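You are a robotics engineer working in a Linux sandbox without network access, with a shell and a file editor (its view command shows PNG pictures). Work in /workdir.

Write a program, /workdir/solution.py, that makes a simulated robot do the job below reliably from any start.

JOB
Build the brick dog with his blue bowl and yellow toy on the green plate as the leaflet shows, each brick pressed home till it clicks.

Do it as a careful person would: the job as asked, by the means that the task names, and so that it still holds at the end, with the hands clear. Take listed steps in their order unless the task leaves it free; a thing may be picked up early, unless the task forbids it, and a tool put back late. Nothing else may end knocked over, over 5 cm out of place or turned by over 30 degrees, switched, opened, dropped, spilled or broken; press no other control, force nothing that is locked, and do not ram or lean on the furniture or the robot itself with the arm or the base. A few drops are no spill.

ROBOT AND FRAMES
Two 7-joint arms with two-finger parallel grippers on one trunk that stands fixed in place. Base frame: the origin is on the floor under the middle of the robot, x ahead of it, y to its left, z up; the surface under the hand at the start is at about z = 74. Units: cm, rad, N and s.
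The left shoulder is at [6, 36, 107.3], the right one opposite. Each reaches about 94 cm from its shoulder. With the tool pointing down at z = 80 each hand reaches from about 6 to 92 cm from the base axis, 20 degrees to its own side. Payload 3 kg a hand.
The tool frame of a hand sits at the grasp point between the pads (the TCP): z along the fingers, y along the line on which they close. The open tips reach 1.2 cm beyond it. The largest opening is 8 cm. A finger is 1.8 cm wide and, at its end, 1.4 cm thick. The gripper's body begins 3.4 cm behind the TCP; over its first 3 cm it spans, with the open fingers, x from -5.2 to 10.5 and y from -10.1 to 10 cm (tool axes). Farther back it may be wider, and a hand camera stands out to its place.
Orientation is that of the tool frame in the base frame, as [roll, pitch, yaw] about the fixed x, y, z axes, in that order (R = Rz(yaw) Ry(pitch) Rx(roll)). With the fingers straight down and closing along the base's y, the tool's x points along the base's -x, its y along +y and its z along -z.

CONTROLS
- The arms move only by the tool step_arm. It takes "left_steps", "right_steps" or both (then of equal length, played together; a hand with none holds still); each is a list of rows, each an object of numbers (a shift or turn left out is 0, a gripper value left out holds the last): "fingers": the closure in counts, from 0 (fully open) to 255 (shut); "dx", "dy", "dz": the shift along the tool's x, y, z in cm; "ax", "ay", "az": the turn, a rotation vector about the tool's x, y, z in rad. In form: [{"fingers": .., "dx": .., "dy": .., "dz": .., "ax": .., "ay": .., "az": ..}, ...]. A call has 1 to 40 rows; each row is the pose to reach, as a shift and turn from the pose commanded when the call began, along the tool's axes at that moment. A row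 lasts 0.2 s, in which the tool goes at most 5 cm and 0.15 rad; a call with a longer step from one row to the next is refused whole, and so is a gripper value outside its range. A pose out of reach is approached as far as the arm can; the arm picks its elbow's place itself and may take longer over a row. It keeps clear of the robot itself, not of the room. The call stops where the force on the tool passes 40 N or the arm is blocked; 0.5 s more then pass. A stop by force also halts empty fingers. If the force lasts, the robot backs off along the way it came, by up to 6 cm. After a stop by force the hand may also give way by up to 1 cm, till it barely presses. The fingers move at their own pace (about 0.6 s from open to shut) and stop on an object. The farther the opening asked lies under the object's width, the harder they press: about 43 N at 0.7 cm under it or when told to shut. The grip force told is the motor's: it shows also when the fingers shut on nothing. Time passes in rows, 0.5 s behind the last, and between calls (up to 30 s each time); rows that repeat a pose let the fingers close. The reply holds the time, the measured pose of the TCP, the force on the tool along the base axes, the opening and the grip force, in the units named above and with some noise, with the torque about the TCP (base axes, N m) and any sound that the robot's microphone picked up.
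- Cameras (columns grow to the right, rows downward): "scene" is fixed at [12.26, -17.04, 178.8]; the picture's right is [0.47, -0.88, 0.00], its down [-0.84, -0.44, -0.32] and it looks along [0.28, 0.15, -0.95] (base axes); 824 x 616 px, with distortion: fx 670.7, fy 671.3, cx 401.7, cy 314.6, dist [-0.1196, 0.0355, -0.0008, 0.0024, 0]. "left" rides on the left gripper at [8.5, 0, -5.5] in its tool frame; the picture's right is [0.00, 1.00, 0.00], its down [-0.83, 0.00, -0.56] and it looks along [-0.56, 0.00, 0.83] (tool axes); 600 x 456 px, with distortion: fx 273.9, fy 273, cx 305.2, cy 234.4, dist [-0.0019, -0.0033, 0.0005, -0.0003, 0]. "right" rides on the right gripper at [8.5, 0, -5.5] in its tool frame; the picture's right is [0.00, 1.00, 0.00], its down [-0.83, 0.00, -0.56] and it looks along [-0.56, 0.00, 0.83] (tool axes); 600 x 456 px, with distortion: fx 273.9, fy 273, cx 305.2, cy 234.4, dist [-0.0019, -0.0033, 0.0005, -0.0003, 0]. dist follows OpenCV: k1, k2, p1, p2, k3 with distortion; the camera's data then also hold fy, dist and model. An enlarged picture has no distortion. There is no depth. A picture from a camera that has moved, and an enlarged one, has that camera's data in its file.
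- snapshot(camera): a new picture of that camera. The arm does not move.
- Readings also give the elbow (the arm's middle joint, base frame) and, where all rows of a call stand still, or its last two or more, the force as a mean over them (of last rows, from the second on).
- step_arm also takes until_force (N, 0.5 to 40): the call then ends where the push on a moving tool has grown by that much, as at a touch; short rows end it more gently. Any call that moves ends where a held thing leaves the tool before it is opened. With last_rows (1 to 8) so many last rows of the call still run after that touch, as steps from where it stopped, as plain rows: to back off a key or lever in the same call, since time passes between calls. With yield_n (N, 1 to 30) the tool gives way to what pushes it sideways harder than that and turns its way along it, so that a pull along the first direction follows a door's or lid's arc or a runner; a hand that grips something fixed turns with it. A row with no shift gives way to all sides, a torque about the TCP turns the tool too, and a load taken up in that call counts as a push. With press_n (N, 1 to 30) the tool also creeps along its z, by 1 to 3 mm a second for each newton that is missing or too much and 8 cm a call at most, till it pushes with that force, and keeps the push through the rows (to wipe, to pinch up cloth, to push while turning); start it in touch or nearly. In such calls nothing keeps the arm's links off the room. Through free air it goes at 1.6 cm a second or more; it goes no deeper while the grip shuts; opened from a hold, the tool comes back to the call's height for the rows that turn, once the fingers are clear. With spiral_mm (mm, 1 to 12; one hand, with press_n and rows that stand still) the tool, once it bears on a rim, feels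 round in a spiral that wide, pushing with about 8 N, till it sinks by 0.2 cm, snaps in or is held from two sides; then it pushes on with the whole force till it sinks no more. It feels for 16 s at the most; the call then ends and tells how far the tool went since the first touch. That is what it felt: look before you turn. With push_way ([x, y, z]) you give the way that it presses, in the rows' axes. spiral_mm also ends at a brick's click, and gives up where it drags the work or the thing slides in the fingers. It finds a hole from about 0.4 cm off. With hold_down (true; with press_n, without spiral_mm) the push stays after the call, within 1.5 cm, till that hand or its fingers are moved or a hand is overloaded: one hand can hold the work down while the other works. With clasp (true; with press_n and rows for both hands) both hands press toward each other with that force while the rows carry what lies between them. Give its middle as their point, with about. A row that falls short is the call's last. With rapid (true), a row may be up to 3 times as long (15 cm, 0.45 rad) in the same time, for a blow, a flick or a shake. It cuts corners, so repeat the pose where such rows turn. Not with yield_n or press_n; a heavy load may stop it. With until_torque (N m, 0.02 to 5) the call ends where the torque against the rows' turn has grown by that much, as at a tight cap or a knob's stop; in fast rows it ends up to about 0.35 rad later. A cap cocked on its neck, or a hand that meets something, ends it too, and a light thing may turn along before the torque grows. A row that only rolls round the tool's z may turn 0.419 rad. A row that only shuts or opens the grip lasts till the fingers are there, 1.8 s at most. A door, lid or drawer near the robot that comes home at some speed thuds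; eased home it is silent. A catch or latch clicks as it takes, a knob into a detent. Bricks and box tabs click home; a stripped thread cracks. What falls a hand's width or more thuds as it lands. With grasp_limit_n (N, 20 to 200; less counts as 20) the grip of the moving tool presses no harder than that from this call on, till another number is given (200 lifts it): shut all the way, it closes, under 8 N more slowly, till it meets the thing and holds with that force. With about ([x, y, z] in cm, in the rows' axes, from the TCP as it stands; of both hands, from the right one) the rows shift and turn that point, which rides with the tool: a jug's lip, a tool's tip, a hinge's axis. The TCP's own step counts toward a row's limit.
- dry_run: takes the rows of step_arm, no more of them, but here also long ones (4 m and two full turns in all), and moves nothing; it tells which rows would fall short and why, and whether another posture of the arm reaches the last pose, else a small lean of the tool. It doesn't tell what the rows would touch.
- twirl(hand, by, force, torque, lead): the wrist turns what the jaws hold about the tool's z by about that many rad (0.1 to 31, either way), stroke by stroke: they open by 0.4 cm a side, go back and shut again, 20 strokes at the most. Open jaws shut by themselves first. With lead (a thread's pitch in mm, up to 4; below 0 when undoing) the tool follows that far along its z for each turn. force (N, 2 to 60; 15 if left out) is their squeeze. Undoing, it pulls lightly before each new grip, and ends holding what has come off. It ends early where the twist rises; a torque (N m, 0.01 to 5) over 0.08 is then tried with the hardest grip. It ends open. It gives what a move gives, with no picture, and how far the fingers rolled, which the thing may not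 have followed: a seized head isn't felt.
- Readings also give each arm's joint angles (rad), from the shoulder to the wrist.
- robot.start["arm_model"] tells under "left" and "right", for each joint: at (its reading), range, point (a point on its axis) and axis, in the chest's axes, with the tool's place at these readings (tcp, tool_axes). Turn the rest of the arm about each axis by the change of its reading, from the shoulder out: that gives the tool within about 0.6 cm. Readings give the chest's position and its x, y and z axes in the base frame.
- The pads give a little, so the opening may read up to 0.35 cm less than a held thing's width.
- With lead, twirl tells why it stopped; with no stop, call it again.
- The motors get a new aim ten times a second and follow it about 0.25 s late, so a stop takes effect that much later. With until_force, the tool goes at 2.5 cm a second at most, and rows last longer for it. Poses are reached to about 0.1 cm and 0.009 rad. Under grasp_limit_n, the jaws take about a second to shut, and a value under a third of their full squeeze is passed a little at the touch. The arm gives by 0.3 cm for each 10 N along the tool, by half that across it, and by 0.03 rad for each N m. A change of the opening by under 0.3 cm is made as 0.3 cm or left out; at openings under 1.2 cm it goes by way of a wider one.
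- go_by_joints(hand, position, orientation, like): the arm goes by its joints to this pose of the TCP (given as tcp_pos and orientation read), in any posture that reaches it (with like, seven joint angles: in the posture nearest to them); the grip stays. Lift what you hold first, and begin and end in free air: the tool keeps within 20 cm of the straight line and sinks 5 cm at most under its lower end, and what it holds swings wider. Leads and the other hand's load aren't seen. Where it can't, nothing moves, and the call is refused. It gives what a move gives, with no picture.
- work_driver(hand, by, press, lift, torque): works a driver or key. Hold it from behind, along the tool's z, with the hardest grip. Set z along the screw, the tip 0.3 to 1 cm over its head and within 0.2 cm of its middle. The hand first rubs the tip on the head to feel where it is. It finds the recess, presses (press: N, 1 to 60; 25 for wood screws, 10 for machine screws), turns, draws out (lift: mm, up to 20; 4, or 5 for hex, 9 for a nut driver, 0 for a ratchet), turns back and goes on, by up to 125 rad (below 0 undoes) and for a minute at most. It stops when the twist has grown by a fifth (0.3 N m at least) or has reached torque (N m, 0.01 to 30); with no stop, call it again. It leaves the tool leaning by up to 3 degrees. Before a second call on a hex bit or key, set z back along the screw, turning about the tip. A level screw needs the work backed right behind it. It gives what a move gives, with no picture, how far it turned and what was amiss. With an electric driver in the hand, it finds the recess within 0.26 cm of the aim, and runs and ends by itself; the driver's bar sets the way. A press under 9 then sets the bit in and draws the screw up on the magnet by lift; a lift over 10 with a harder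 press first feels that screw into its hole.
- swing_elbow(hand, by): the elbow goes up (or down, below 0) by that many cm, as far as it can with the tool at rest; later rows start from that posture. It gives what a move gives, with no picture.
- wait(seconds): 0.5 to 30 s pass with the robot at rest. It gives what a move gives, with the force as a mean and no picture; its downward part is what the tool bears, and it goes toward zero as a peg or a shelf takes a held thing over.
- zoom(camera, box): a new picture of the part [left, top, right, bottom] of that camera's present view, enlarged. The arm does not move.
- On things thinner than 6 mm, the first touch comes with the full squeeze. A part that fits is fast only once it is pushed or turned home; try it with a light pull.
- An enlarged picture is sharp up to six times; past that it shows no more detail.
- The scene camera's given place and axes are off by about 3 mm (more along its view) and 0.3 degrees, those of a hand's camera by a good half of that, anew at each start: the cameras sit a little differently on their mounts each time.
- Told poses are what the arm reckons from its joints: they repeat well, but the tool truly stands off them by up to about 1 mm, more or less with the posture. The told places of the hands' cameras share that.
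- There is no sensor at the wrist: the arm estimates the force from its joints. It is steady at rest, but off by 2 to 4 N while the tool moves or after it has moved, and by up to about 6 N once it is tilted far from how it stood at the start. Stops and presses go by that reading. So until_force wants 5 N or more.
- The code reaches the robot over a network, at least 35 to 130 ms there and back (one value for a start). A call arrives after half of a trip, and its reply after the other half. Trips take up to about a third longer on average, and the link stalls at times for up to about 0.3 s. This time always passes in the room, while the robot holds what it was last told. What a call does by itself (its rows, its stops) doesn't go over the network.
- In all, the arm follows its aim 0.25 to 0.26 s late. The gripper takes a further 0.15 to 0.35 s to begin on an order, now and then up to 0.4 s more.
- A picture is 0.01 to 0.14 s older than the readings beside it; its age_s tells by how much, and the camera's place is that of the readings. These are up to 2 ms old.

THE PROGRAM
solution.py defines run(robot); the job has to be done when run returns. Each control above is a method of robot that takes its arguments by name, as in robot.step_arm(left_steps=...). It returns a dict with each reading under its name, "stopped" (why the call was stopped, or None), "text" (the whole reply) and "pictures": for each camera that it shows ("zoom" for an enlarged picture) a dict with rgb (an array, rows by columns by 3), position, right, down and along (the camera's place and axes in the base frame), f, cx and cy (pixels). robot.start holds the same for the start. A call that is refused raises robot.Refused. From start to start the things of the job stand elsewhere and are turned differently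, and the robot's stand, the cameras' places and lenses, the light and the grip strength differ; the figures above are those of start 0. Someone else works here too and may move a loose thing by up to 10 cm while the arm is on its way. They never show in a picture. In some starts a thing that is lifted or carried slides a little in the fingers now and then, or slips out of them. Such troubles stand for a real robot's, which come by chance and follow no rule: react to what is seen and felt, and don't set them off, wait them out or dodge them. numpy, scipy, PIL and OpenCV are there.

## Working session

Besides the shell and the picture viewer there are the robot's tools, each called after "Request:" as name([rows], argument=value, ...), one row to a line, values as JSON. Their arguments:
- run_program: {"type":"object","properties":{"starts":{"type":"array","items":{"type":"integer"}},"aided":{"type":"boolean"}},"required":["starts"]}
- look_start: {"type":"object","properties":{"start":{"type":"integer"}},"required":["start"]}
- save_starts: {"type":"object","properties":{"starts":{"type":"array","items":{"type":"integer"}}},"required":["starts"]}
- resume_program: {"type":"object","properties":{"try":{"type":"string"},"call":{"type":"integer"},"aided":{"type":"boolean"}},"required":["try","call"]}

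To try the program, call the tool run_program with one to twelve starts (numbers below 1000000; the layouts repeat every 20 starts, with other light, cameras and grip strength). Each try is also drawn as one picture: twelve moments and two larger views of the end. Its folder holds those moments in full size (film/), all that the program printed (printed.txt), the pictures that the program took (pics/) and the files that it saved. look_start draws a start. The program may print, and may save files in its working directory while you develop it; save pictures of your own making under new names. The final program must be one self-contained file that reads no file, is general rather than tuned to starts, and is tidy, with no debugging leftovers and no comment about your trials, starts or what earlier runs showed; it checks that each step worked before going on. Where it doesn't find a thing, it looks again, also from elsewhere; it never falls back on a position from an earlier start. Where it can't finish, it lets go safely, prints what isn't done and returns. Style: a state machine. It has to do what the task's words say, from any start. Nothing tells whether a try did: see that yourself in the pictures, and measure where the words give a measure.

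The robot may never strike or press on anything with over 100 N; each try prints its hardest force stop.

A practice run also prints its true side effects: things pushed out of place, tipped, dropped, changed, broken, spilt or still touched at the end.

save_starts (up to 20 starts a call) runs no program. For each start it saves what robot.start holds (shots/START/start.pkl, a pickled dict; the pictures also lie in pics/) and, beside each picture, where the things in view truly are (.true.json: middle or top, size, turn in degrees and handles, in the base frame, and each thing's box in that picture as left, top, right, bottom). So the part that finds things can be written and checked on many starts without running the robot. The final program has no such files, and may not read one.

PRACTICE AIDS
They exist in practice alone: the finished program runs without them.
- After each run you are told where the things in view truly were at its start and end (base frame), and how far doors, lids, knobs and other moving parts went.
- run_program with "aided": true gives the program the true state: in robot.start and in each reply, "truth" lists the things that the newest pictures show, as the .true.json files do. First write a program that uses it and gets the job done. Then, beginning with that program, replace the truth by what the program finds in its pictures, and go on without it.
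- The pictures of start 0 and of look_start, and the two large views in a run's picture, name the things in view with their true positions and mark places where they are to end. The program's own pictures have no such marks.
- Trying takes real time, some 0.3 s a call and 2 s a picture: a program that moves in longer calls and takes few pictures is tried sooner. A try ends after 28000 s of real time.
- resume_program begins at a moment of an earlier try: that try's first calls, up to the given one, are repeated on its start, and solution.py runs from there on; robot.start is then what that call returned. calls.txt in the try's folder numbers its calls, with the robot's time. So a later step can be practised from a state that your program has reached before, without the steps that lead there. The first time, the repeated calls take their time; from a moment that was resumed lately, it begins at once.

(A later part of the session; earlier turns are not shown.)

Request:
run_program(starts=[46,48,49,50,54,55,58,59])

```text
start 46: the program ran to its end; ended at 1288 s after 831 calls; force stops 0; side effects: none; picture: runs/034_start46/film.png
truly, at the start (base frame, cm): green base plate middle [47.2, -16.0, 74.5], turned 162.0 degrees; white two-by-two brick middle [38.3, -44.8, 75.2], turned -4.0 degrees; white two-by-two brick middle [33.0, -19.6, 75.2], turned -100.0 degrees; blue two-by-two brick middle [46.5, -28.0, 75.2], turned 108.0 degrees; yellow two-by-two brick middle [63.6, -2.6, 75.2], turned 132.0 degrees; brown two-by-eight building plate middle [52.3, -34.9, 74.5], turned -162.0 degrees; orange two-by-two building plate middle [40.6, 30.6, 74.5], turned -64.0 degrees; brown two-by-four brick middle [33.5, -37.8, 75.2], turned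 -42.0 degrees; white two-by-two brick middle [39.9, -2.6, 75.2], turned 112.0 degrees; brown two-by-two brick middle [49.3, -3.5, 75.2], turned -161.0 degrees; black two-by-two building plate middle [39.9, 7.9, 74.5], turned -112.0 degrees; red two-by-two building plate middle [53.6, -49.5, 74.5], turned 21.0 degrees; brown one-by-two brick middle [44.3, 17.0, 75.2], turned -157.0 degrees; beige two-by-three brick middle [50.1, 3.4, 75.2], turned -18.0 degrees; white one-by-two building plate middle [55.0, -4.6, 74.5], turned 8.0 degrees; black one-by-two building plate middle [48.2, 10.4, 74.5], turned 96.0 degrees
truly, at the end (base frame, cm): green base plate middle [47.2, -15.9, 74.5], turned 163.0 degrees; white two-by-two brick middle [44.2, -14.9, 75.8], turned 73.0 degrees; white two-by-two brick middle [47.2, -15.9, 78.4], turned 163.0 degrees; blue two-by-two brick middle [38.7, -16.5, 75.8], turned -107.0 degrees; yellow two-by-two brick middle [40.6, -10.4, 75.8], turned 163.0 degrees; brown two-by-eight building plate middle [48.8, -16.4, 77.1], turned 163.0 degrees; orange two-by-two building plate middle [38.7, -16.5, 77.1], turned 163.0 degrees; brown two-by-four brick middle [51.8, -17.3, 78.4], turned 163.0 degrees; white two-by-two brick middle [53.3, -17.8, 75.8], turned 73.0 degrees; brown two-by-two brick middle [44.2, -14.9, 78.4], turned 162.0 degrees; black two-by-two building plate middle [50.3, -16.8, 79.7], turned -107.0 degrees; red two-by-two building plate middle [44.2, -14.9, 79.7], turned -18.0 degrees; brown one-by-two brick middle [54.1, -18.0, 80.3], turned 72.0 degrees; beige two-by-three brick middle [43.4, -14.7, 80.9], turned -18.0 degrees; white one-by-two building plate middle [54.1, -18.0, 81.6], turned -107.0 degrees; black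 one-by-two building plate middle [41.9, -14.2, 82.2], turned -108.0 degrees
The dog, his bowl and his toy are built.

start 48: the program ran to its end; ended at 1072 s after 710 calls; force stops 0; side effects: none; picture: runs/034_start48/film.png
truly, at the start (base frame, cm): green base plate middle [42.0, -13.4, 74.5], turned -92.0 degrees; white two-by-two brick middle [44.8, -37.4, 75.2], turned -160.0 degrees; white two-by-two brick middle [59.6, -38.6, 75.2], turned 132.0 degrees; blue two-by-two brick middle [32.3, -55.9, 75.2], turned 26.0 degrees; yellow two-by-two brick middle [52.3, -5.8, 75.2], turned -98.0 degrees; brown two-by-eight building plate middle [56.2, -22.1, 74.5], turned 114.0 degrees; orange two-by-two building plate middle [51.6, 11.2, 74.5], turned 62.0 degrees; brown two-by-four brick middle [30.6, -20.2, 75.2], turned 48.0 degrees; white two-by-two brick middle [33.8, -32.7, 75.2], turned 15.0 degrees; brown two-by-two brick middle [34.5, 1.9, 75.2], turned -164.0 degrees; black two-by-two building plate middle [34.5, 30.0, 74.5], turned -118.0 degrees; red two-by-two building plate middle [52.2, -49.6, 74.5], turned -32.0 degrees; brown one-by-two brick middle [54.5, 3.7, 75.2], turned 171.0 degrees; beige two-by-three brick middle [38.5, 14.2, 75.2], turned 82.0 degrees; white one-by-two building plate middle [46.2, -47.5, 74.5], turned 176.0 degrees; black one-by-two building plate middle [30.9, 14.3, 74.5], turned -38.0 degrees
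truly, at the end (base frame, cm): green base plate middle [42.0, -13.5, 74.5], turned -92.0 degrees; white two-by-two brick middle [41.8, -19.9, 75.8], turned -92.0 degrees; white two-by-two brick middle [42.1, -10.3, 75.8], turned 178.0 degrees; blue two-by-two brick middle [39.1, -5.4, 75.8], turned 178.0 degrees; yellow two-by-two brick middle [45.5, -5.6, 75.8], turned 178.0 degrees; brown two-by-eight building plate middle [42.0, -15.1, 77.1], turned 88.0 degrees; orange two-by-two building plate middle [39.1, -5.4, 77.1], turned 88.0 degrees; brown two-by-four brick middle [41.8, -18.3, 78.4], turned 88.0 degrees; white two-by-two brick middle [42.0, -13.5, 78.4], turned 88.0 degrees; brown two-by-two brick middle [42.1, -10.3, 78.4], turned 178.0 degrees; black two-by-two building plate middle [41.9, -16.7, 79.7], turned 178.0 degrees; red two-by-two building plate middle [42.1, -10.3, 79.7], turned 88.0 degrees; brown one-by-two brick middle [41.8, -20.7, 80.3], turned 178.0 degrees; beige two-by-three brick middle [42.2, -9.5, 80.9], turned -92.0 degrees; white one-by-two building plate middle [41.8, -20.7, 81.6], turned 178.0 degrees; black one-by-two building plate middle [43.4, -5.4, 75.8], turned -93.0 degrees
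Not done, since too many tries. Still to go on: black 1x2 plate, brown 2x2 brick, black 1x2 brick.

start 49: the program ran to its end; ended at 852 s after 615 calls; force stops 0; side effects: none; picture: runs/034_start49/film.png
truly, at the start (base frame, cm): green base plate middle [55.4, -3.0, 74.5], turned -98.0 degrees; white two-by-two brick middle [65.4, -20.2, 75.2], turned 106.0 degrees; white two-by-two brick middle [61.3, -29.9, 75.2], turned 133.0 degrees; blue two-by-two brick middle [37.0, -28.5, 75.2], turned -82.0 degrees; yellow two-by-two brick middle [42.2, -0.4, 75.2], turned -59.0 degrees; brown two-by-eight building plate middle [59.2, -41.4, 74.5], turned -177.0 degrees; orange two-by-two building plate middle [48.6, 13.8, 74.5], turned -9.0 degrees; brown two-by-four brick middle [57.4, -21.4, 75.2], turned -152.0 degrees; white two-by-two brick middle [43.2, -28.4, 75.2], turned -17.0 degrees; brown two-by-two brick middle [68.5, -7.3, 75.2], turned 27.0 degrees; black two-by-two building plate middle [45.9, 33.5, 74.5], turned -135.0 degrees; red two-by-two building plate middle [48.9, -46.9, 74.5], turned -63.0 degrees; brown one-by-two brick middle [65.8, 8.9, 75.2], turned -141.0 degrees; beige two-by-three brick middle [55.7, 14.6, 75.2], turned 97.0 degrees; white one-by-two building plate middle [48.7, -36.4, 74.5], turned 113.0 degrees; black one-by-two building plate middle [54.7, 25.3, 74.5], turned -103.0 degrees
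truly, at the end (base frame, cm): green base plate middle [55.4, -3.3, 74.5], turned -99.0 degrees; white two-by-two brick middle [54.4, -9.6, 75.8], turned 81.0 degrees; white two-by-two brick middle [55.9, -0.1, 75.8], turned 171.0 degrees; blue two-by-two brick middle [53.5, 5.1, 75.8], turned -9.0 degrees; yellow two-by-two brick middle [59.8, 4.1, 75.8], turned -99.0 degrees; brown two-by-eight building plate middle [55.1, -4.9, 77.1], turned -99.0 degrees; orange two-by-two building plate middle [53.5, 5.1, 77.1], turned -99.0 degrees; brown two-by-four brick middle [54.6, -8.0, 78.4], turned -99.0 degrees; white two-by-two brick middle [55.4, -3.3, 78.4], turned -9.0 degrees; brown two-by-two brick middle [55.9, -0.1, 82.9], turned 81.0 degrees; black two-by-two building plate middle [54.9, -6.5, 79.7], turned 81.0 degrees; brown one-by-two brick middle [54.2, -10.4, 80.3], turned 171.0 degrees; beige two-by-three brick middle [56.0, 0.7, 80.9], turned 81.0 degrees; white one-by-two building plate middle [54.2, -10.4, 81.6], turned -9.0 degrees; black one-by-two building plate middle [56.3, 2.2, 82.2], turned 171.0 degrees; brown two-by-two brick middle [55.9, -0.1, 78.4], turned -9.0 degrees
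The dog, his bowl and his toy are built.

start 50: the program ran to its end; ended at 338 s after 242 calls; force stops 0; side effects: none; picture: runs/034_start50/film.png
truly, at the start (base frame, cm): green base plate middle [62.7, -16.9, 74.5], turned 87.0 degrees; white two-by-two brick middle [43.6, -23.8, 75.2], turned -50.0 degrees; white two-by-two brick middle [54.7, 5.9, 75.2], turned 123.0 degrees; blue two-by-two brick middle [36.8, -6.8, 75.2], turned 53.0 degrees; yellow two-by-two brick middle [35.3, -0.6, 75.2], turned 53.0 degrees; brown two-by-eight building plate middle [50.6, -28.7, 74.5], turned 92.0 degrees; orange two-by-two building plate middle [40.8, 48.1, 74.5], turned 48.0 degrees; brown two-by-four brick middle [46.8, 5.8, 75.2], turned -149.0 degrees; white two-by-two brick middle [46.6, -12.1, 75.2], turned 92.0 degrees; brown two-by-two brick middle [54.4, 33.4, 75.2], turned -146.0 degrees; black two-by-two building plate middle [44.9, 14.7, 74.5], turned 46.0 degrees; red two-by-two building plate middle [29.8, -9.9, 74.5], turned -16.0 degrees; brown one-by-two brick middle [61.3, 11.1, 75.2], turned 149.0 degrees; beige two-by-three brick middle [37.6, 18.0, 75.2], turned -2.0 degrees; white one-by-two building plate middle [41.3, -18.0, 74.5], turned 96.0 degrees; black one-by-two building plate middle [60.2, 22.7, 74.5], turned -72.0 degrees
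truly, at the end (base frame, cm): green base plate middle [62.7, -17.1, 74.5], turned 87.0 degrees; white two-by-two brick middle [43.6, -23.8, 75.2], turned -50.0 degrees; white two-by-two brick middle [62.9, -13.9, 75.8], turned 87.0 degrees; blue two-by-two brick middle [60.0, -8.9, 75.8], turned 87.0 degrees; yellow two-by-two brick middle [66.4, -9.3, 75.8], turned -93.0 degrees; brown two-by-eight building plate middle [62.7, -21.0, 77.5], turned 71.0 degrees; orange two-by-two building plate middle [60.0, -8.9, 77.1], turned -93.0 degrees; brown two-by-four brick middle [46.8, 5.8, 75.2], turned -149.0 degrees; white two-by-two brick middle [62.4, -23.5, 75.8], turned 87.0 degrees; brown two-by-two brick middle [54.4, 33.4, 75.2], turned -146.0 degrees; black two-by-two building plate middle [44.9, 14.7, 74.5], turned 46.0 degrees; red two-by-two building plate middle [29.8, -9.9, 74.5], turned -16.0 degrees; brown one-by-two brick middle [61.3, 11.1, 75.2], turned 149.0 degrees; beige two-by-three brick middle [37.6, 18.0, 75.2], turned -2.0 degrees; white one-by-two building plate middle [41.3, -18.0, 74.5], turned 96.0 degrees; black one-by-two building plate middle [60.2, 22.7, 74.5], turned -72.0 degrees
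Not done, since the brown 2x8 plate is stuck on the wrong studs. Still to go on: brown 2x8 plate, brown 2x4 brick, white 2x2 brick, brown 2x2 brick, black 2x2 plate, red 2x2 plate, brown 1x2 brick, beige 2x3 brick, white 1x2 plate, black 1x2 plate, brown 2x2 brick, black 1x2 brick.

start 54: the program ran to its end; ended at 1014 s after 733 calls; force stops 0; side effects: none; picture: runs/034_start54/film.png
truly, at the start (base frame, cm): green base plate middle [49.3, -30.4, 74.5], turned -174.0 degrees; white two-by-two brick middle [60.6, -59.3, 75.2], turned 99.0 degrees; white two-by-two brick middle [35.4, -36.8, 75.2], turned -2.0 degrees; blue two-by-two brick middle [55.0, -67.0, 75.2], turned -174.0 degrees; yellow two-by-two brick middle [33.2, -15.7, 75.2], turned 99.0 degrees; brown two-by-eight building plate middle [61.3, -46.2, 74.5], turned -141.0 degrees; orange two-by-two building plate middle [49.7, -7.8, 74.5], turned 53.0 degrees; brown two-by-four brick middle [32.0, -26.8, 75.2], turned 43.0 degrees; white two-by-two brick middle [28.1, -52.4, 75.2], turned 62.0 degrees; brown two-by-two brick middle [59.7, -7.4, 75.2], turned 79.0 degrees; black two-by-two building plate middle [35.6, 21.3, 74.5], turned 68.0 degrees; red two-by-two building plate middle [45.9, -42.4, 74.5], turned 93.0 degrees; brown one-by-two brick middle [28.9, -2.9, 75.2], turned -84.0 degrees; beige two-by-three brick middle [38.4, -9.4, 75.2], turned 52.0 degrees; white one-by-two building plate middle [49.6, -16.9, 74.5], turned 15.0 degrees; black one-by-two building plate middle [48.9, 24.6, 74.5], turned 105.0 degrees
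truly, at the end (base frame, cm): green base plate middle [39.1, -56.7, 74.5], turned 99.0 degrees; white two-by-two brick middle [38.0, -50.4, 75.8], turned 9.0 degrees; white two-by-two brick middle [39.6, -59.9, 75.8], turned -81.0 degrees; blue two-by-two brick middle [43.5, -64.1, 75.8], turned -171.0 degrees; yellow two-by-two brick middle [37.2, -65.1, 75.8], turned 9.0 degrees; brown two-by-eight building plate middle [38.8, -55.1, 77.1], turned -81.0 degrees; orange two-by-two building plate middle [43.5, -64.1, 77.1], turned -81.0 degrees; brown two-by-four brick middle [38.3, -52.0, 78.4], turned 99.0 degrees; white two-by-two brick middle [39.1, -56.7, 78.4], turned 9.0 degrees; brown two-by-two brick middle [39.6, -59.9, 78.4], turned 9.0 degrees; black two-by-two building plate middle [38.5, -53.6, 79.7], turned 9.0 degrees; red two-by-two building plate middle [39.6, -59.9, 79.7], turned 99.0 degrees; brown one-by-two brick middle [37.9, -49.6, 80.3], turned -171.0 degrees; beige two-by-three brick middle [39.7, -60.7, 80.9], turned -81.0 degrees; white one-by-two building plate middle [37.9, -49.6, 81.6], turned 9.0 degrees; black one-by-two building plate middle [40.0, -62.3, 82.2], turned -171.0 degrees
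The dog, his bowl and his toy are built.

start 55: the program ran to its end; ended at 1154 s after 707 calls; force stops 0; side effects: none; picture: runs/034_start55/film.png
truly, at the start (base frame, cm): green base plate middle [40.3, -17.5, 74.5], turned -100.0 degrees; white two-by-two brick middle [47.7, -31.6, 75.2], turned 71.0 degrees; white two-by-two brick middle [37.0, -39.2, 75.2], turned -60.0 degrees; blue two-by-two brick middle [33.1, -31.4, 75.2], turned 9.0 degrees; yellow two-by-two brick middle [65.1, 8.0, 75.2], turned 49.0 degrees; brown two-by-eight building plate middle [60.2, -43.1, 74.5], turned 73.0 degrees; orange two-by-two building plate middle [29.9, 26.7, 74.5], turned -114.0 degrees; brown two-by-four brick middle [28.8, -53.8, 75.2], turned 23.0 degrees; white two-by-two brick middle [51.0, -14.5, 75.2], turned -18.0 degrees; brown two-by-two brick middle [44.6, 10.5, 75.2], turned 4.0 degrees; black two-by-two building plate middle [29.3, 17.6, 74.5], turned -159.0 degrees; red two-by-two building plate middle [37.7, -60.0, 74.5], turned -24.0 degrees; brown one-by-two brick middle [36.1, -2.7, 75.2], turned 76.0 degrees; beige two-by-three brick middle [44.6, 1.0, 75.2], turned 32.0 degrees; white one-by-two building plate middle [43.5, -38.2, 74.5], turned -81.0 degrees; black one-by-two building plate middle [54.5, 17.2, 74.5], turned 99.0 degrees
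truly, at the end (base frame, cm): green base plate middle [40.6, -17.7, 74.5], turned -99.0 degrees; white two-by-two brick middle [40.1, -20.8, 75.8], turned 81.0 degrees; white two-by-two brick middle [40.6, -17.7, 78.4], turned -9.0 degrees; blue two-by-two brick middle [42.5, -26.1, 75.8], turned -99.0 degrees; yellow two-by-two brick middle [36.1, -25.1, 75.8], turned -9.0 degrees; brown two-by-eight building plate middle [40.8, -16.1, 77.1], turned 81.0 degrees; orange two-by-two building plate middle [42.5, -26.1, 77.1], turned 171.0 degrees; brown two-by-four brick middle [41.3, -12.9, 78.4], turned 81.0 degrees; white two-by-two brick middle [41.6, -11.3, 75.8], turned -9.0 degrees; brown two-by-two brick middle [40.1, -20.8, 78.4], turned -9.0 degrees; black two-by-two building plate middle [41.1, -14.5, 79.7], turned 171.0 degrees; red two-by-two building plate middle [40.1, -20.8, 79.6], turned 81.0 degrees; brown one-by-two brick middle [41.7, -10.6, 80.3], turned -9.0 degrees; beige two-by-three brick middle [39.9, -21.6, 80.9], turned 81.0 degrees; white one-by-two building plate middle [41.7, -10.6, 81.6], turned -9.0 degrees; black one-by-two building plate middle [39.7, -23.2, 82.2], turned -9.0 degrees
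The dog, his bowl and his toy are built.

start 58: the program ran to its end; ended at 1064 s after 715 calls; force stops 0; side effects: none; picture: runs/034_start58/film.png
truly, at the start (base frame, cm): green base plate middle [47.2, -14.8, 74.5], turned 97.0 degrees; white two-by-two brick middle [43.1, -40.3, 75.2], turned 15.0 degrees; white two-by-two brick middle [50.1, 0.1, 75.2], turned -138.0 degrees; blue two-by-two brick middle [52.7, -37.0, 75.2], turned 152.0 degrees; yellow two-by-two brick middle [54.1, 28.6, 75.2], turned 163.0 degrees; brown two-by-eight building plate middle [61.8, -17.9, 74.5], turned 158.0 degrees; orange two-by-two building plate middle [65.0, 21.9, 74.5], turned -83.0 degrees; brown two-by-four brick middle [61.4, -5.8, 75.2], turned -21.0 degrees; white two-by-two brick middle [33.2, -18.7, 75.2], turned 67.0 degrees; brown two-by-two brick middle [46.3, 36.8, 75.2], turned 92.0 degrees; black two-by-two building plate middle [56.1, 0.3, 74.5], turned -104.0 degrees; red two-by-two building plate middle [43.4, -33.3, 74.5], turned 159.0 degrees; brown one-by-two brick middle [65.8, 6.1, 75.2], turned -88.0 degrees; beige two-by-three brick middle [42.8, 6.1, 75.2], turned 14.0 degrees; white one-by-two building plate middle [36.3, -42.8, 74.5], turned 138.0 degrees; black one-by-two building plate middle [51.8, 15.5, 74.5], turned -179.0 degrees
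truly, at the end (base frame, cm): green base plate middle [47.2, -14.7, 74.5], turned 96.0 degrees; white two-by-two brick middle [47.2, -14.7, 78.4], turned 96.0 degrees; white two-by-two brick middle [47.6, -17.9, 75.8], turned -174.0 degrees; blue two-by-two brick middle [51.3, -22.3, 75.8], turned 6.0 degrees; yellow two-by-two brick middle [44.9, -23.0, 75.8], turned 6.0 degrees; brown two-by-eight building plate middle [47.0, -13.1, 77.1], turned -84.0 degrees; orange two-by-two building plate middle [51.3, -22.3, 77.1], turned -84.0 degrees; brown two-by-four brick middle [46.7, -10.0, 78.4], turned 96.0 degrees; white two-by-two brick middle [46.5, -8.4, 75.8], turned 96.0 degrees; brown two-by-two brick middle [47.6, -17.9, 82.9], turned -174.0 degrees; black two-by-two building plate middle [46.9, -11.6, 79.7], turned -84.0 degrees; red two-by-two building plate middle [47.6, -17.9, 79.7], turned -174.0 degrees; brown one-by-two brick middle [46.4, -7.6, 80.3], turned -174.0 degrees; beige two-by-three brick middle [47.7, -18.7, 80.9], turned -84.0 degrees; white one-by-two building plate middle [46.4, -7.6, 81.6], turned -174.0 degrees; black one-by-two building plate middle [47.8, -20.3, 82.2], turned -174.0 degrees
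The dog, his bowl and his toy are built.

start 59: the program ran to its end; ended at 1163 s after 737 calls; force stops 0; side effects: none; picture: runs/034_start59/film.png
truly, at the start (base frame, cm): green base plate middle [58.2, -13.1, 74.5], turned -172.0 degrees; white two-by-two brick middle [39.4, -27.8, 75.2], turned 130.0 degrees; white two-by-two brick middle [32.5, -0.4, 75.2], turned 73.0 degrees; blue two-by-two brick middle [33.1, -27.4, 75.2], turned 54.0 degrees; yellow two-by-two brick middle [51.4, 15.1, 75.2], turned -120.0 degrees; brown two-by-eight building plate middle [63.0, -38.5, 74.5], turned -87.0 degrees; orange two-by-two building plate middle [35.7, 22.0, 74.5], turned -63.0 degrees; brown two-by-four brick middle [63.8, -26.4, 75.2], turned 54.0 degrees; white two-by-two brick middle [45.5, -26.6, 75.2], turned -161.0 degrees; brown two-by-two brick middle [62.8, 1.0, 75.2], turned -139.0 degrees; black two-by-two building plate middle [50.7, -2.1, 74.5], turned -43.0 degrees; red two-by-two building plate middle [38.3, -6.9, 74.5], turned -87.0 degrees; brown one-by-two brick middle [40.3, 0.7, 75.2], turned 55.0 degrees; beige two-by-three brick middle [65.0, 27.3, 75.2], turned -110.0 degrees; white one-by-two building plate middle [55.5, -29.9, 74.5], turned -92.0 degrees; black one-by-two building plate middle [33.5, 7.5, 74.5], turned -36.0 degrees
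truly, at the end (base frame, cm): green base plate middle [58.6, -12.9, 74.5], turned -171.0 degrees; white two-by-two brick middle [55.4, -13.4, 75.8], turned 9.0 degrees; white two-by-two brick middle [58.6, -12.9, 78.4], turned 99.0 degrees; blue two-by-two brick middle [51.1, -17.3, 75.8], turned 99.0 degrees; yellow two-by-two brick middle [50.2, -11.0, 75.8], turned 99.0 degrees; brown two-by-eight building plate middle [60.1, -12.7, 77.1], turned 9.0 degrees; orange two-by-two building plate middle [51.1, -17.3, 77.1], turned 99.0 degrees; brown two-by-four brick middle [63.3, -12.2, 78.4], turned 9.0 degrees; white two-by-two brick middle [64.9, -11.9, 75.8], turned -171.0 degrees; brown two-by-two brick middle [55.4, -13.4, 78.4], turned -171.0 degrees; black two-by-two building plate middle [61.7, -12.4, 79.7], turned 9.0 degrees; red two-by-two building plate middle [55.4, -13.4, 79.7], turned -171.0 degrees; brown one-by-two brick middle [65.7, -11.8, 80.3], turned -81.0 degrees; beige two-by-three brick middle [54.6, -13.5, 80.9], turned -171.0 degrees; white one-by-two building plate middle [65.7, -11.8, 81.6], turned -81.0 degrees; black one-by-two building plate middle [53.0, -13.8, 82.2], turned 99.0 degrees
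The dog, his bowl and his toy are built.
```

```bash
cd /workdir && ls && wc -l src/*.py && cat build.sh
```

```text
__pycache__
build.sh
pics
runs
shots
solution.py
src
start0
work
   147 src/a_base.py
   125 src/b_shape.py
   181 src/c_view.py
   364 src/d_find.py
   195 src/e_model.py
   173 src/f_room.py
   256 src/g_arm.py
   170 src/h_plan.py
   668 src/i_job.py
   107 src/z_dev.py
  2386 total
#!/bin/bash
# build.sh [final]
cd /workdir
if [ "$1" = final ]; then cat src/[a-y]_*.py > solution.py; else cat src/[a-z]_*.py > solution.py; fi
python -m py_compile solution.py && wc -l solution.py
```

```bash
cd /workdir/work && python dr.py 034 2>&1 | cut -c1-200 | head -120
```

```text
== 034_start46 17 home
115 DROP white 2x2 brick: reco <T-1.00> {z2.3 u-1.00 s0.95} choo appr gras carr alig pres veri prin choo appr gras carr alig pres veri prin choo sear choo appr gras carr
246 DROP yellow 2x2 brick: reco scan {z3.5 u-1.00 s0.90} choo appr {z3.5 u-1.00 s0.89} gras carr hand carr alig pres veri prin choo appr gras carr alig pres veri prin choo appr gras carr surv take car
541 DROP brown 2x4 brick: reco <T-1.00> <T-1.00> {z4.1 u-0.72 s0.56} {z9.3 u-0.00 s0.67} choo sear <T-1.00> {z2.8 u0.99 s0.91} choo appr {z2.8 u0.99 s0.88} gras carr set_ set_ set_ set_ set_ set_ set_
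933 DROP brown 1x2 brick: reco scan {-} scan {z2.7 u-0.95 s0.84} choo appr {z3.2 u-0.98 s0.89} appr {z3.2 u-0.98 s0.83} gras carr hand carr set_ ! choo appr gras carr alig pres veri prin choo appr app
1129 DROP white 1x2 plate: reco <T-1.00> {z1.2 u-0.61 s0.86} choo appr {z1.3 u-0.63 s0.85} gras carr set_ ! <T-0.00> choo appr gras carr alig pres veri prin choo appr gras carr
1233 DROP black 1x2 plate: reco {z0.8 u-0.58 s0.89} choo appr {z1.3 u-0.62 s0.83} gras carr set_ <T0.00> choo appr <T0.00> {z1.0 u0.02 s0.89} gras carr set_ ! <T0.00> choo appr <T0.00> {z0.7 u0.02 s0.
== 034_start48 14 home
255 DROP blue 2x2 brick: reco scan {-} scan {z2.8 u-0.02 s0.81} choo appr {z2.7 u0.00 s0.85} gras carr set_ choo appr gras carr alig pres veri prin choo appr gras carr alig pres veri prin choo appr gr
465 DROP brown 2x4 brick: reco <T-1.00> {z2.4 u-1.00 s0.85} choo appr <T-1.00> {z2.3 u-1.00 s0.95} gras carr hand carr alig pres veri prin choo appr gras carr alig pres veri prin choo appr gras carr a
831 DROP beige 2x3 brick: reco <T-1.00> {z2.3 u-1.00 s0.89} choo appr <T-1.00> {z2.4 u-1.00 s0.96} gras carr hand carr set_ choo appr gras carr alig pres veri prin choo appr gras carr alig pres veri p
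1004 DROP black 1x2 plate: reco scan {z2.2 u-0.30 s0.60} choo sear {z1.8 u0.30 s0.61} choo sear scan {z3.0 u0.41 s0.57} choo sear {z1.8 u0.04 s0.88} choo sear scan {-} scan {z3.7 u0.03 s0.78} choo sea
== 034_start49 17 home
112 DROP white 2x2 brick: reco scan {z1.1 u1.00 s0.91} choo appr {z1.1 u1.00 s0.76} gras carr alig pres veri prin choo appr gras carr alig pres veri prin choo appr gras carr alig pres veri prin choo a
338 DROP orange 2x2 plate: reco scan {z1.1 u1.00 s0.74} choo appr {z1.1 u1.00 s0.90} gras carr set_ choo appr gras carr alig pres veri prin choo appr gras carr alig pres veri prin choo appr gras carr 
631 DROP black 2x2 plate: reco scan {z3.4 u1.00 s0.72} choo appr {z3.6 u1.00 s0.77} appr {z3.5 u1.00 s0.75} gras carr alig pres veri prin choo appr gras carr alig pres veri prin choo appr {-} reco cho
878 DROP white 1x2 plate: reco scan {z1.0 u0.94 s0.73} choo sear {z1.0 u1.00 s0.95} choo appr {z2.0 u0.81 s0.67} choo sear {z1.0 u1.00 s0.95} choo appr {z1.1 u1.00 s0.94} gras carr set_ ! choo appr gr
== 034_start50 5 home
205 DROP yellow 2x2 brick: reco {z0.5 u0.93 s0.88} choo appr {z0.6 u0.93 s0.86} gras carr set_ choo appr gras carr alig pres veri prin choo appr gras carr alig pres veri prin choo appr gras carr alig 
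405 DROP brown 2x8 plate: reco scan {z3.0 u1.00 s0.81} choo appr {z3.0 u1.00 s0.89} gras RISEN give END
== 034_start54 17 home
109 DROP white 2x2 brick: reco <T-1.00> {z0.7 u0.94 s0.94} choo appr {z0.8 u0.94 s0.96} appr {z0.7 u0.94 s0.95} gras carr alig pres rese pres rese pres rese pres rese RISEN firm veri prin choo appr gr
409 DROP orange 2x2 plate: reco scan {z2.2 u0.63 s0.71} choo appr {z2.0 u0.64 s0.88} gras carr surv take carr alig pres rese firm veri prin choo appr gras carr alig pres veri prin choo appr gras carr 
835 DROP brown 1x2 brick: reco <T0.00> {z1.5 u0.00 s0.89} choo appr <T0.00> {z1.6 u0.00 s0.93} gras carr set_ choo appr gras carr alig pres veri prin choo appr gras carr alig pres veri prin choo appr 
1092 DROP brown 2x2 brick: reco scan {z4.0 u-0.93 s0.63} choo sear <T-0.00> {z0.6 u0.93 s0.89} choo appr {z0.5 u0.93 s0.76} appr {z0.5 u0.93 s0.88} gras carr set_ choo appr gras carr alig pres veri pr
1223 DROP black 1x2 brick: reco choo appr gras carr set_ choo appr gras carr alig pres veri prin choo fini END
== 034_start55 17 home
260 DROP blue 2x2 brick: reco <T-1.00> {z2.3 u-1.00 s0.92} choo appr <T-1.00> {z2.3 u-1.00 s0.93} gras carr hand carr alig pres veri prin choo appr gras carr alig pres veri prin choo appr gras carr
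402 DROP brown 2x8 plate: reco <T-0.00> {z2.9 u0.98 s0.66} choo sear {z2.2 u0.91 s0.63} choo sear scan {z3.0 u-0.89 s0.59} choo sear {z2.5 u0.89 s0.60} choo sear {-} choo sear scan {z3.2 u0.94 s0.59} 
565 DROP brown 2x4 brick: reco <T-1.00> {z2.3 u-1.00 s0.87} choo appr <T-1.00> {z2.3 u-1.00 s0.90} gras carr hand carr set_ choo appr gras carr alig pres veri prin choo appr gras carr alig pres veri p
926 DROP beige 2x3 brick: reco <T0.00> {-} choo appr <T0.00> {z2.4 u0.00 s0.92} gras carr set_ choo appr gras carr alig pres veri prin choo appr gras carr alig pres veri prin choo appr gras carr alig 
1132 DROP brown 2x2 brick: reco <T0.00> {z1.5 u0.00 s0.82} choo appr <T-0.00> {z1.8 u-0.00 s0.89} gras carr set_ <T-0.00> choo appr <T-0.00> {z1.6 u-0.01 s0.86} gras carr set_ choo appr gras carr alig
== 034_start58 17 home
209 DROP yellow 2x2 brick: reco <T-0.00> {z1.5 u-0.01 s0.86} choo appr <T-0.00> {z1.5 u-0.01 s0.87} gras carr set_ choo appr gras carr alig pres veri prin choo appr gras carr
317 DROP blue 2x2 brick: reco scan {z1.2 u1.00 s0.90} choo appr {z1.1 u1.00 s0.91} gras carr alig pres veri prin choo appr gras carr alig pres veri prin choo appr gras carr alig pres veri prin choo ap
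494 DROP brown 2x4 brick: reco {z3.3 u-0.74 s0.67} choo sear {z3.4 u-0.65 s0.91} choo appr {z3.4 u-0.65 s0.88} gras carr hand carr alig pres veri prin choo appr gras carr
602 DROP white 2x2 brick: reco <T0.00> {z1.5 u0.00 s0.76} choo appr <T0.00> <T0.00> {z1.7 u-0.02 s0.95} appr <T-0.00> <T-1.00> {z1.6 u-0.00 s0.90} appr <T0.00> {z1.6 u-0.00 s0.91} gras carr set_ choo 
819 DROP red 2x2 plate: reco {z5.5 u1.00 s0.91} choo appr {z5.5 u1.00 s0.92} gras carr alig pres veri prin choo appr gras carr alig pres veri prin choo appr gras carr
950 DROP beige 2x3 brick: reco <T-1.00> {z2.3 u-1.00 s0.92} choo appr <T-1.00> {z2.4 u-1.00 s0.96} gras carr hand carr alig pres veri prin choo appr gras carr alig pres veri prin choo appr gras carr a
1146 DROP brown 2x2 brick: reco choo appr gras carr alig pres veri prin choo appr gras carr
1225 DROP black 1x2 brick: reco <T-0.00> {z0.7 u-0.01 s0.80} choo appr <T0.00> {z0.8 u-0.03 s0.95} gras carr set_ choo appr gras carr alig pres veri prin choo fini END
== 034_start59 17 home
159 DROP white 2x2 brick: reco {z0.6 u0.93 s0.96} choo appr {z0.6 u0.93 s0.95} gras carr alig pres veri prin choo appr gras appr {-} choo appr gras carr alig pres veri prin choo appr gras carr alig pr
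355 DROP orange 2x2 plate: reco scan {z1.2 u1.00 s0.86} choo appr {z1.1 u1.00 s0.92} gras carr alig pres veri prin choo appr gras carr alig pres veri prin choo appr gras carr
486 DROP brown 2x4 brick: reco <T-1.00> {z2.1 u-1.00 s0.75} choo appr <T-1.00> {z2.3 u-1.00 s0.91} gras carr hand carr set_ choo appr gras carr alig pres veri prin choo appr gras carr alig pres veri p
937 DROP black 1x2 plate: reco <T0.00> {z0.9 u-0.64 s0.85} choo sear {z1.3 u-0.61 s0.75} choo sear scan {z2.8 u-0.58 s0.71} scan {z1.5 u-0.60 s0.78} choo appr {z1.7 u-0.51 s0.81} appr <T-1.00> <T-1.00
```

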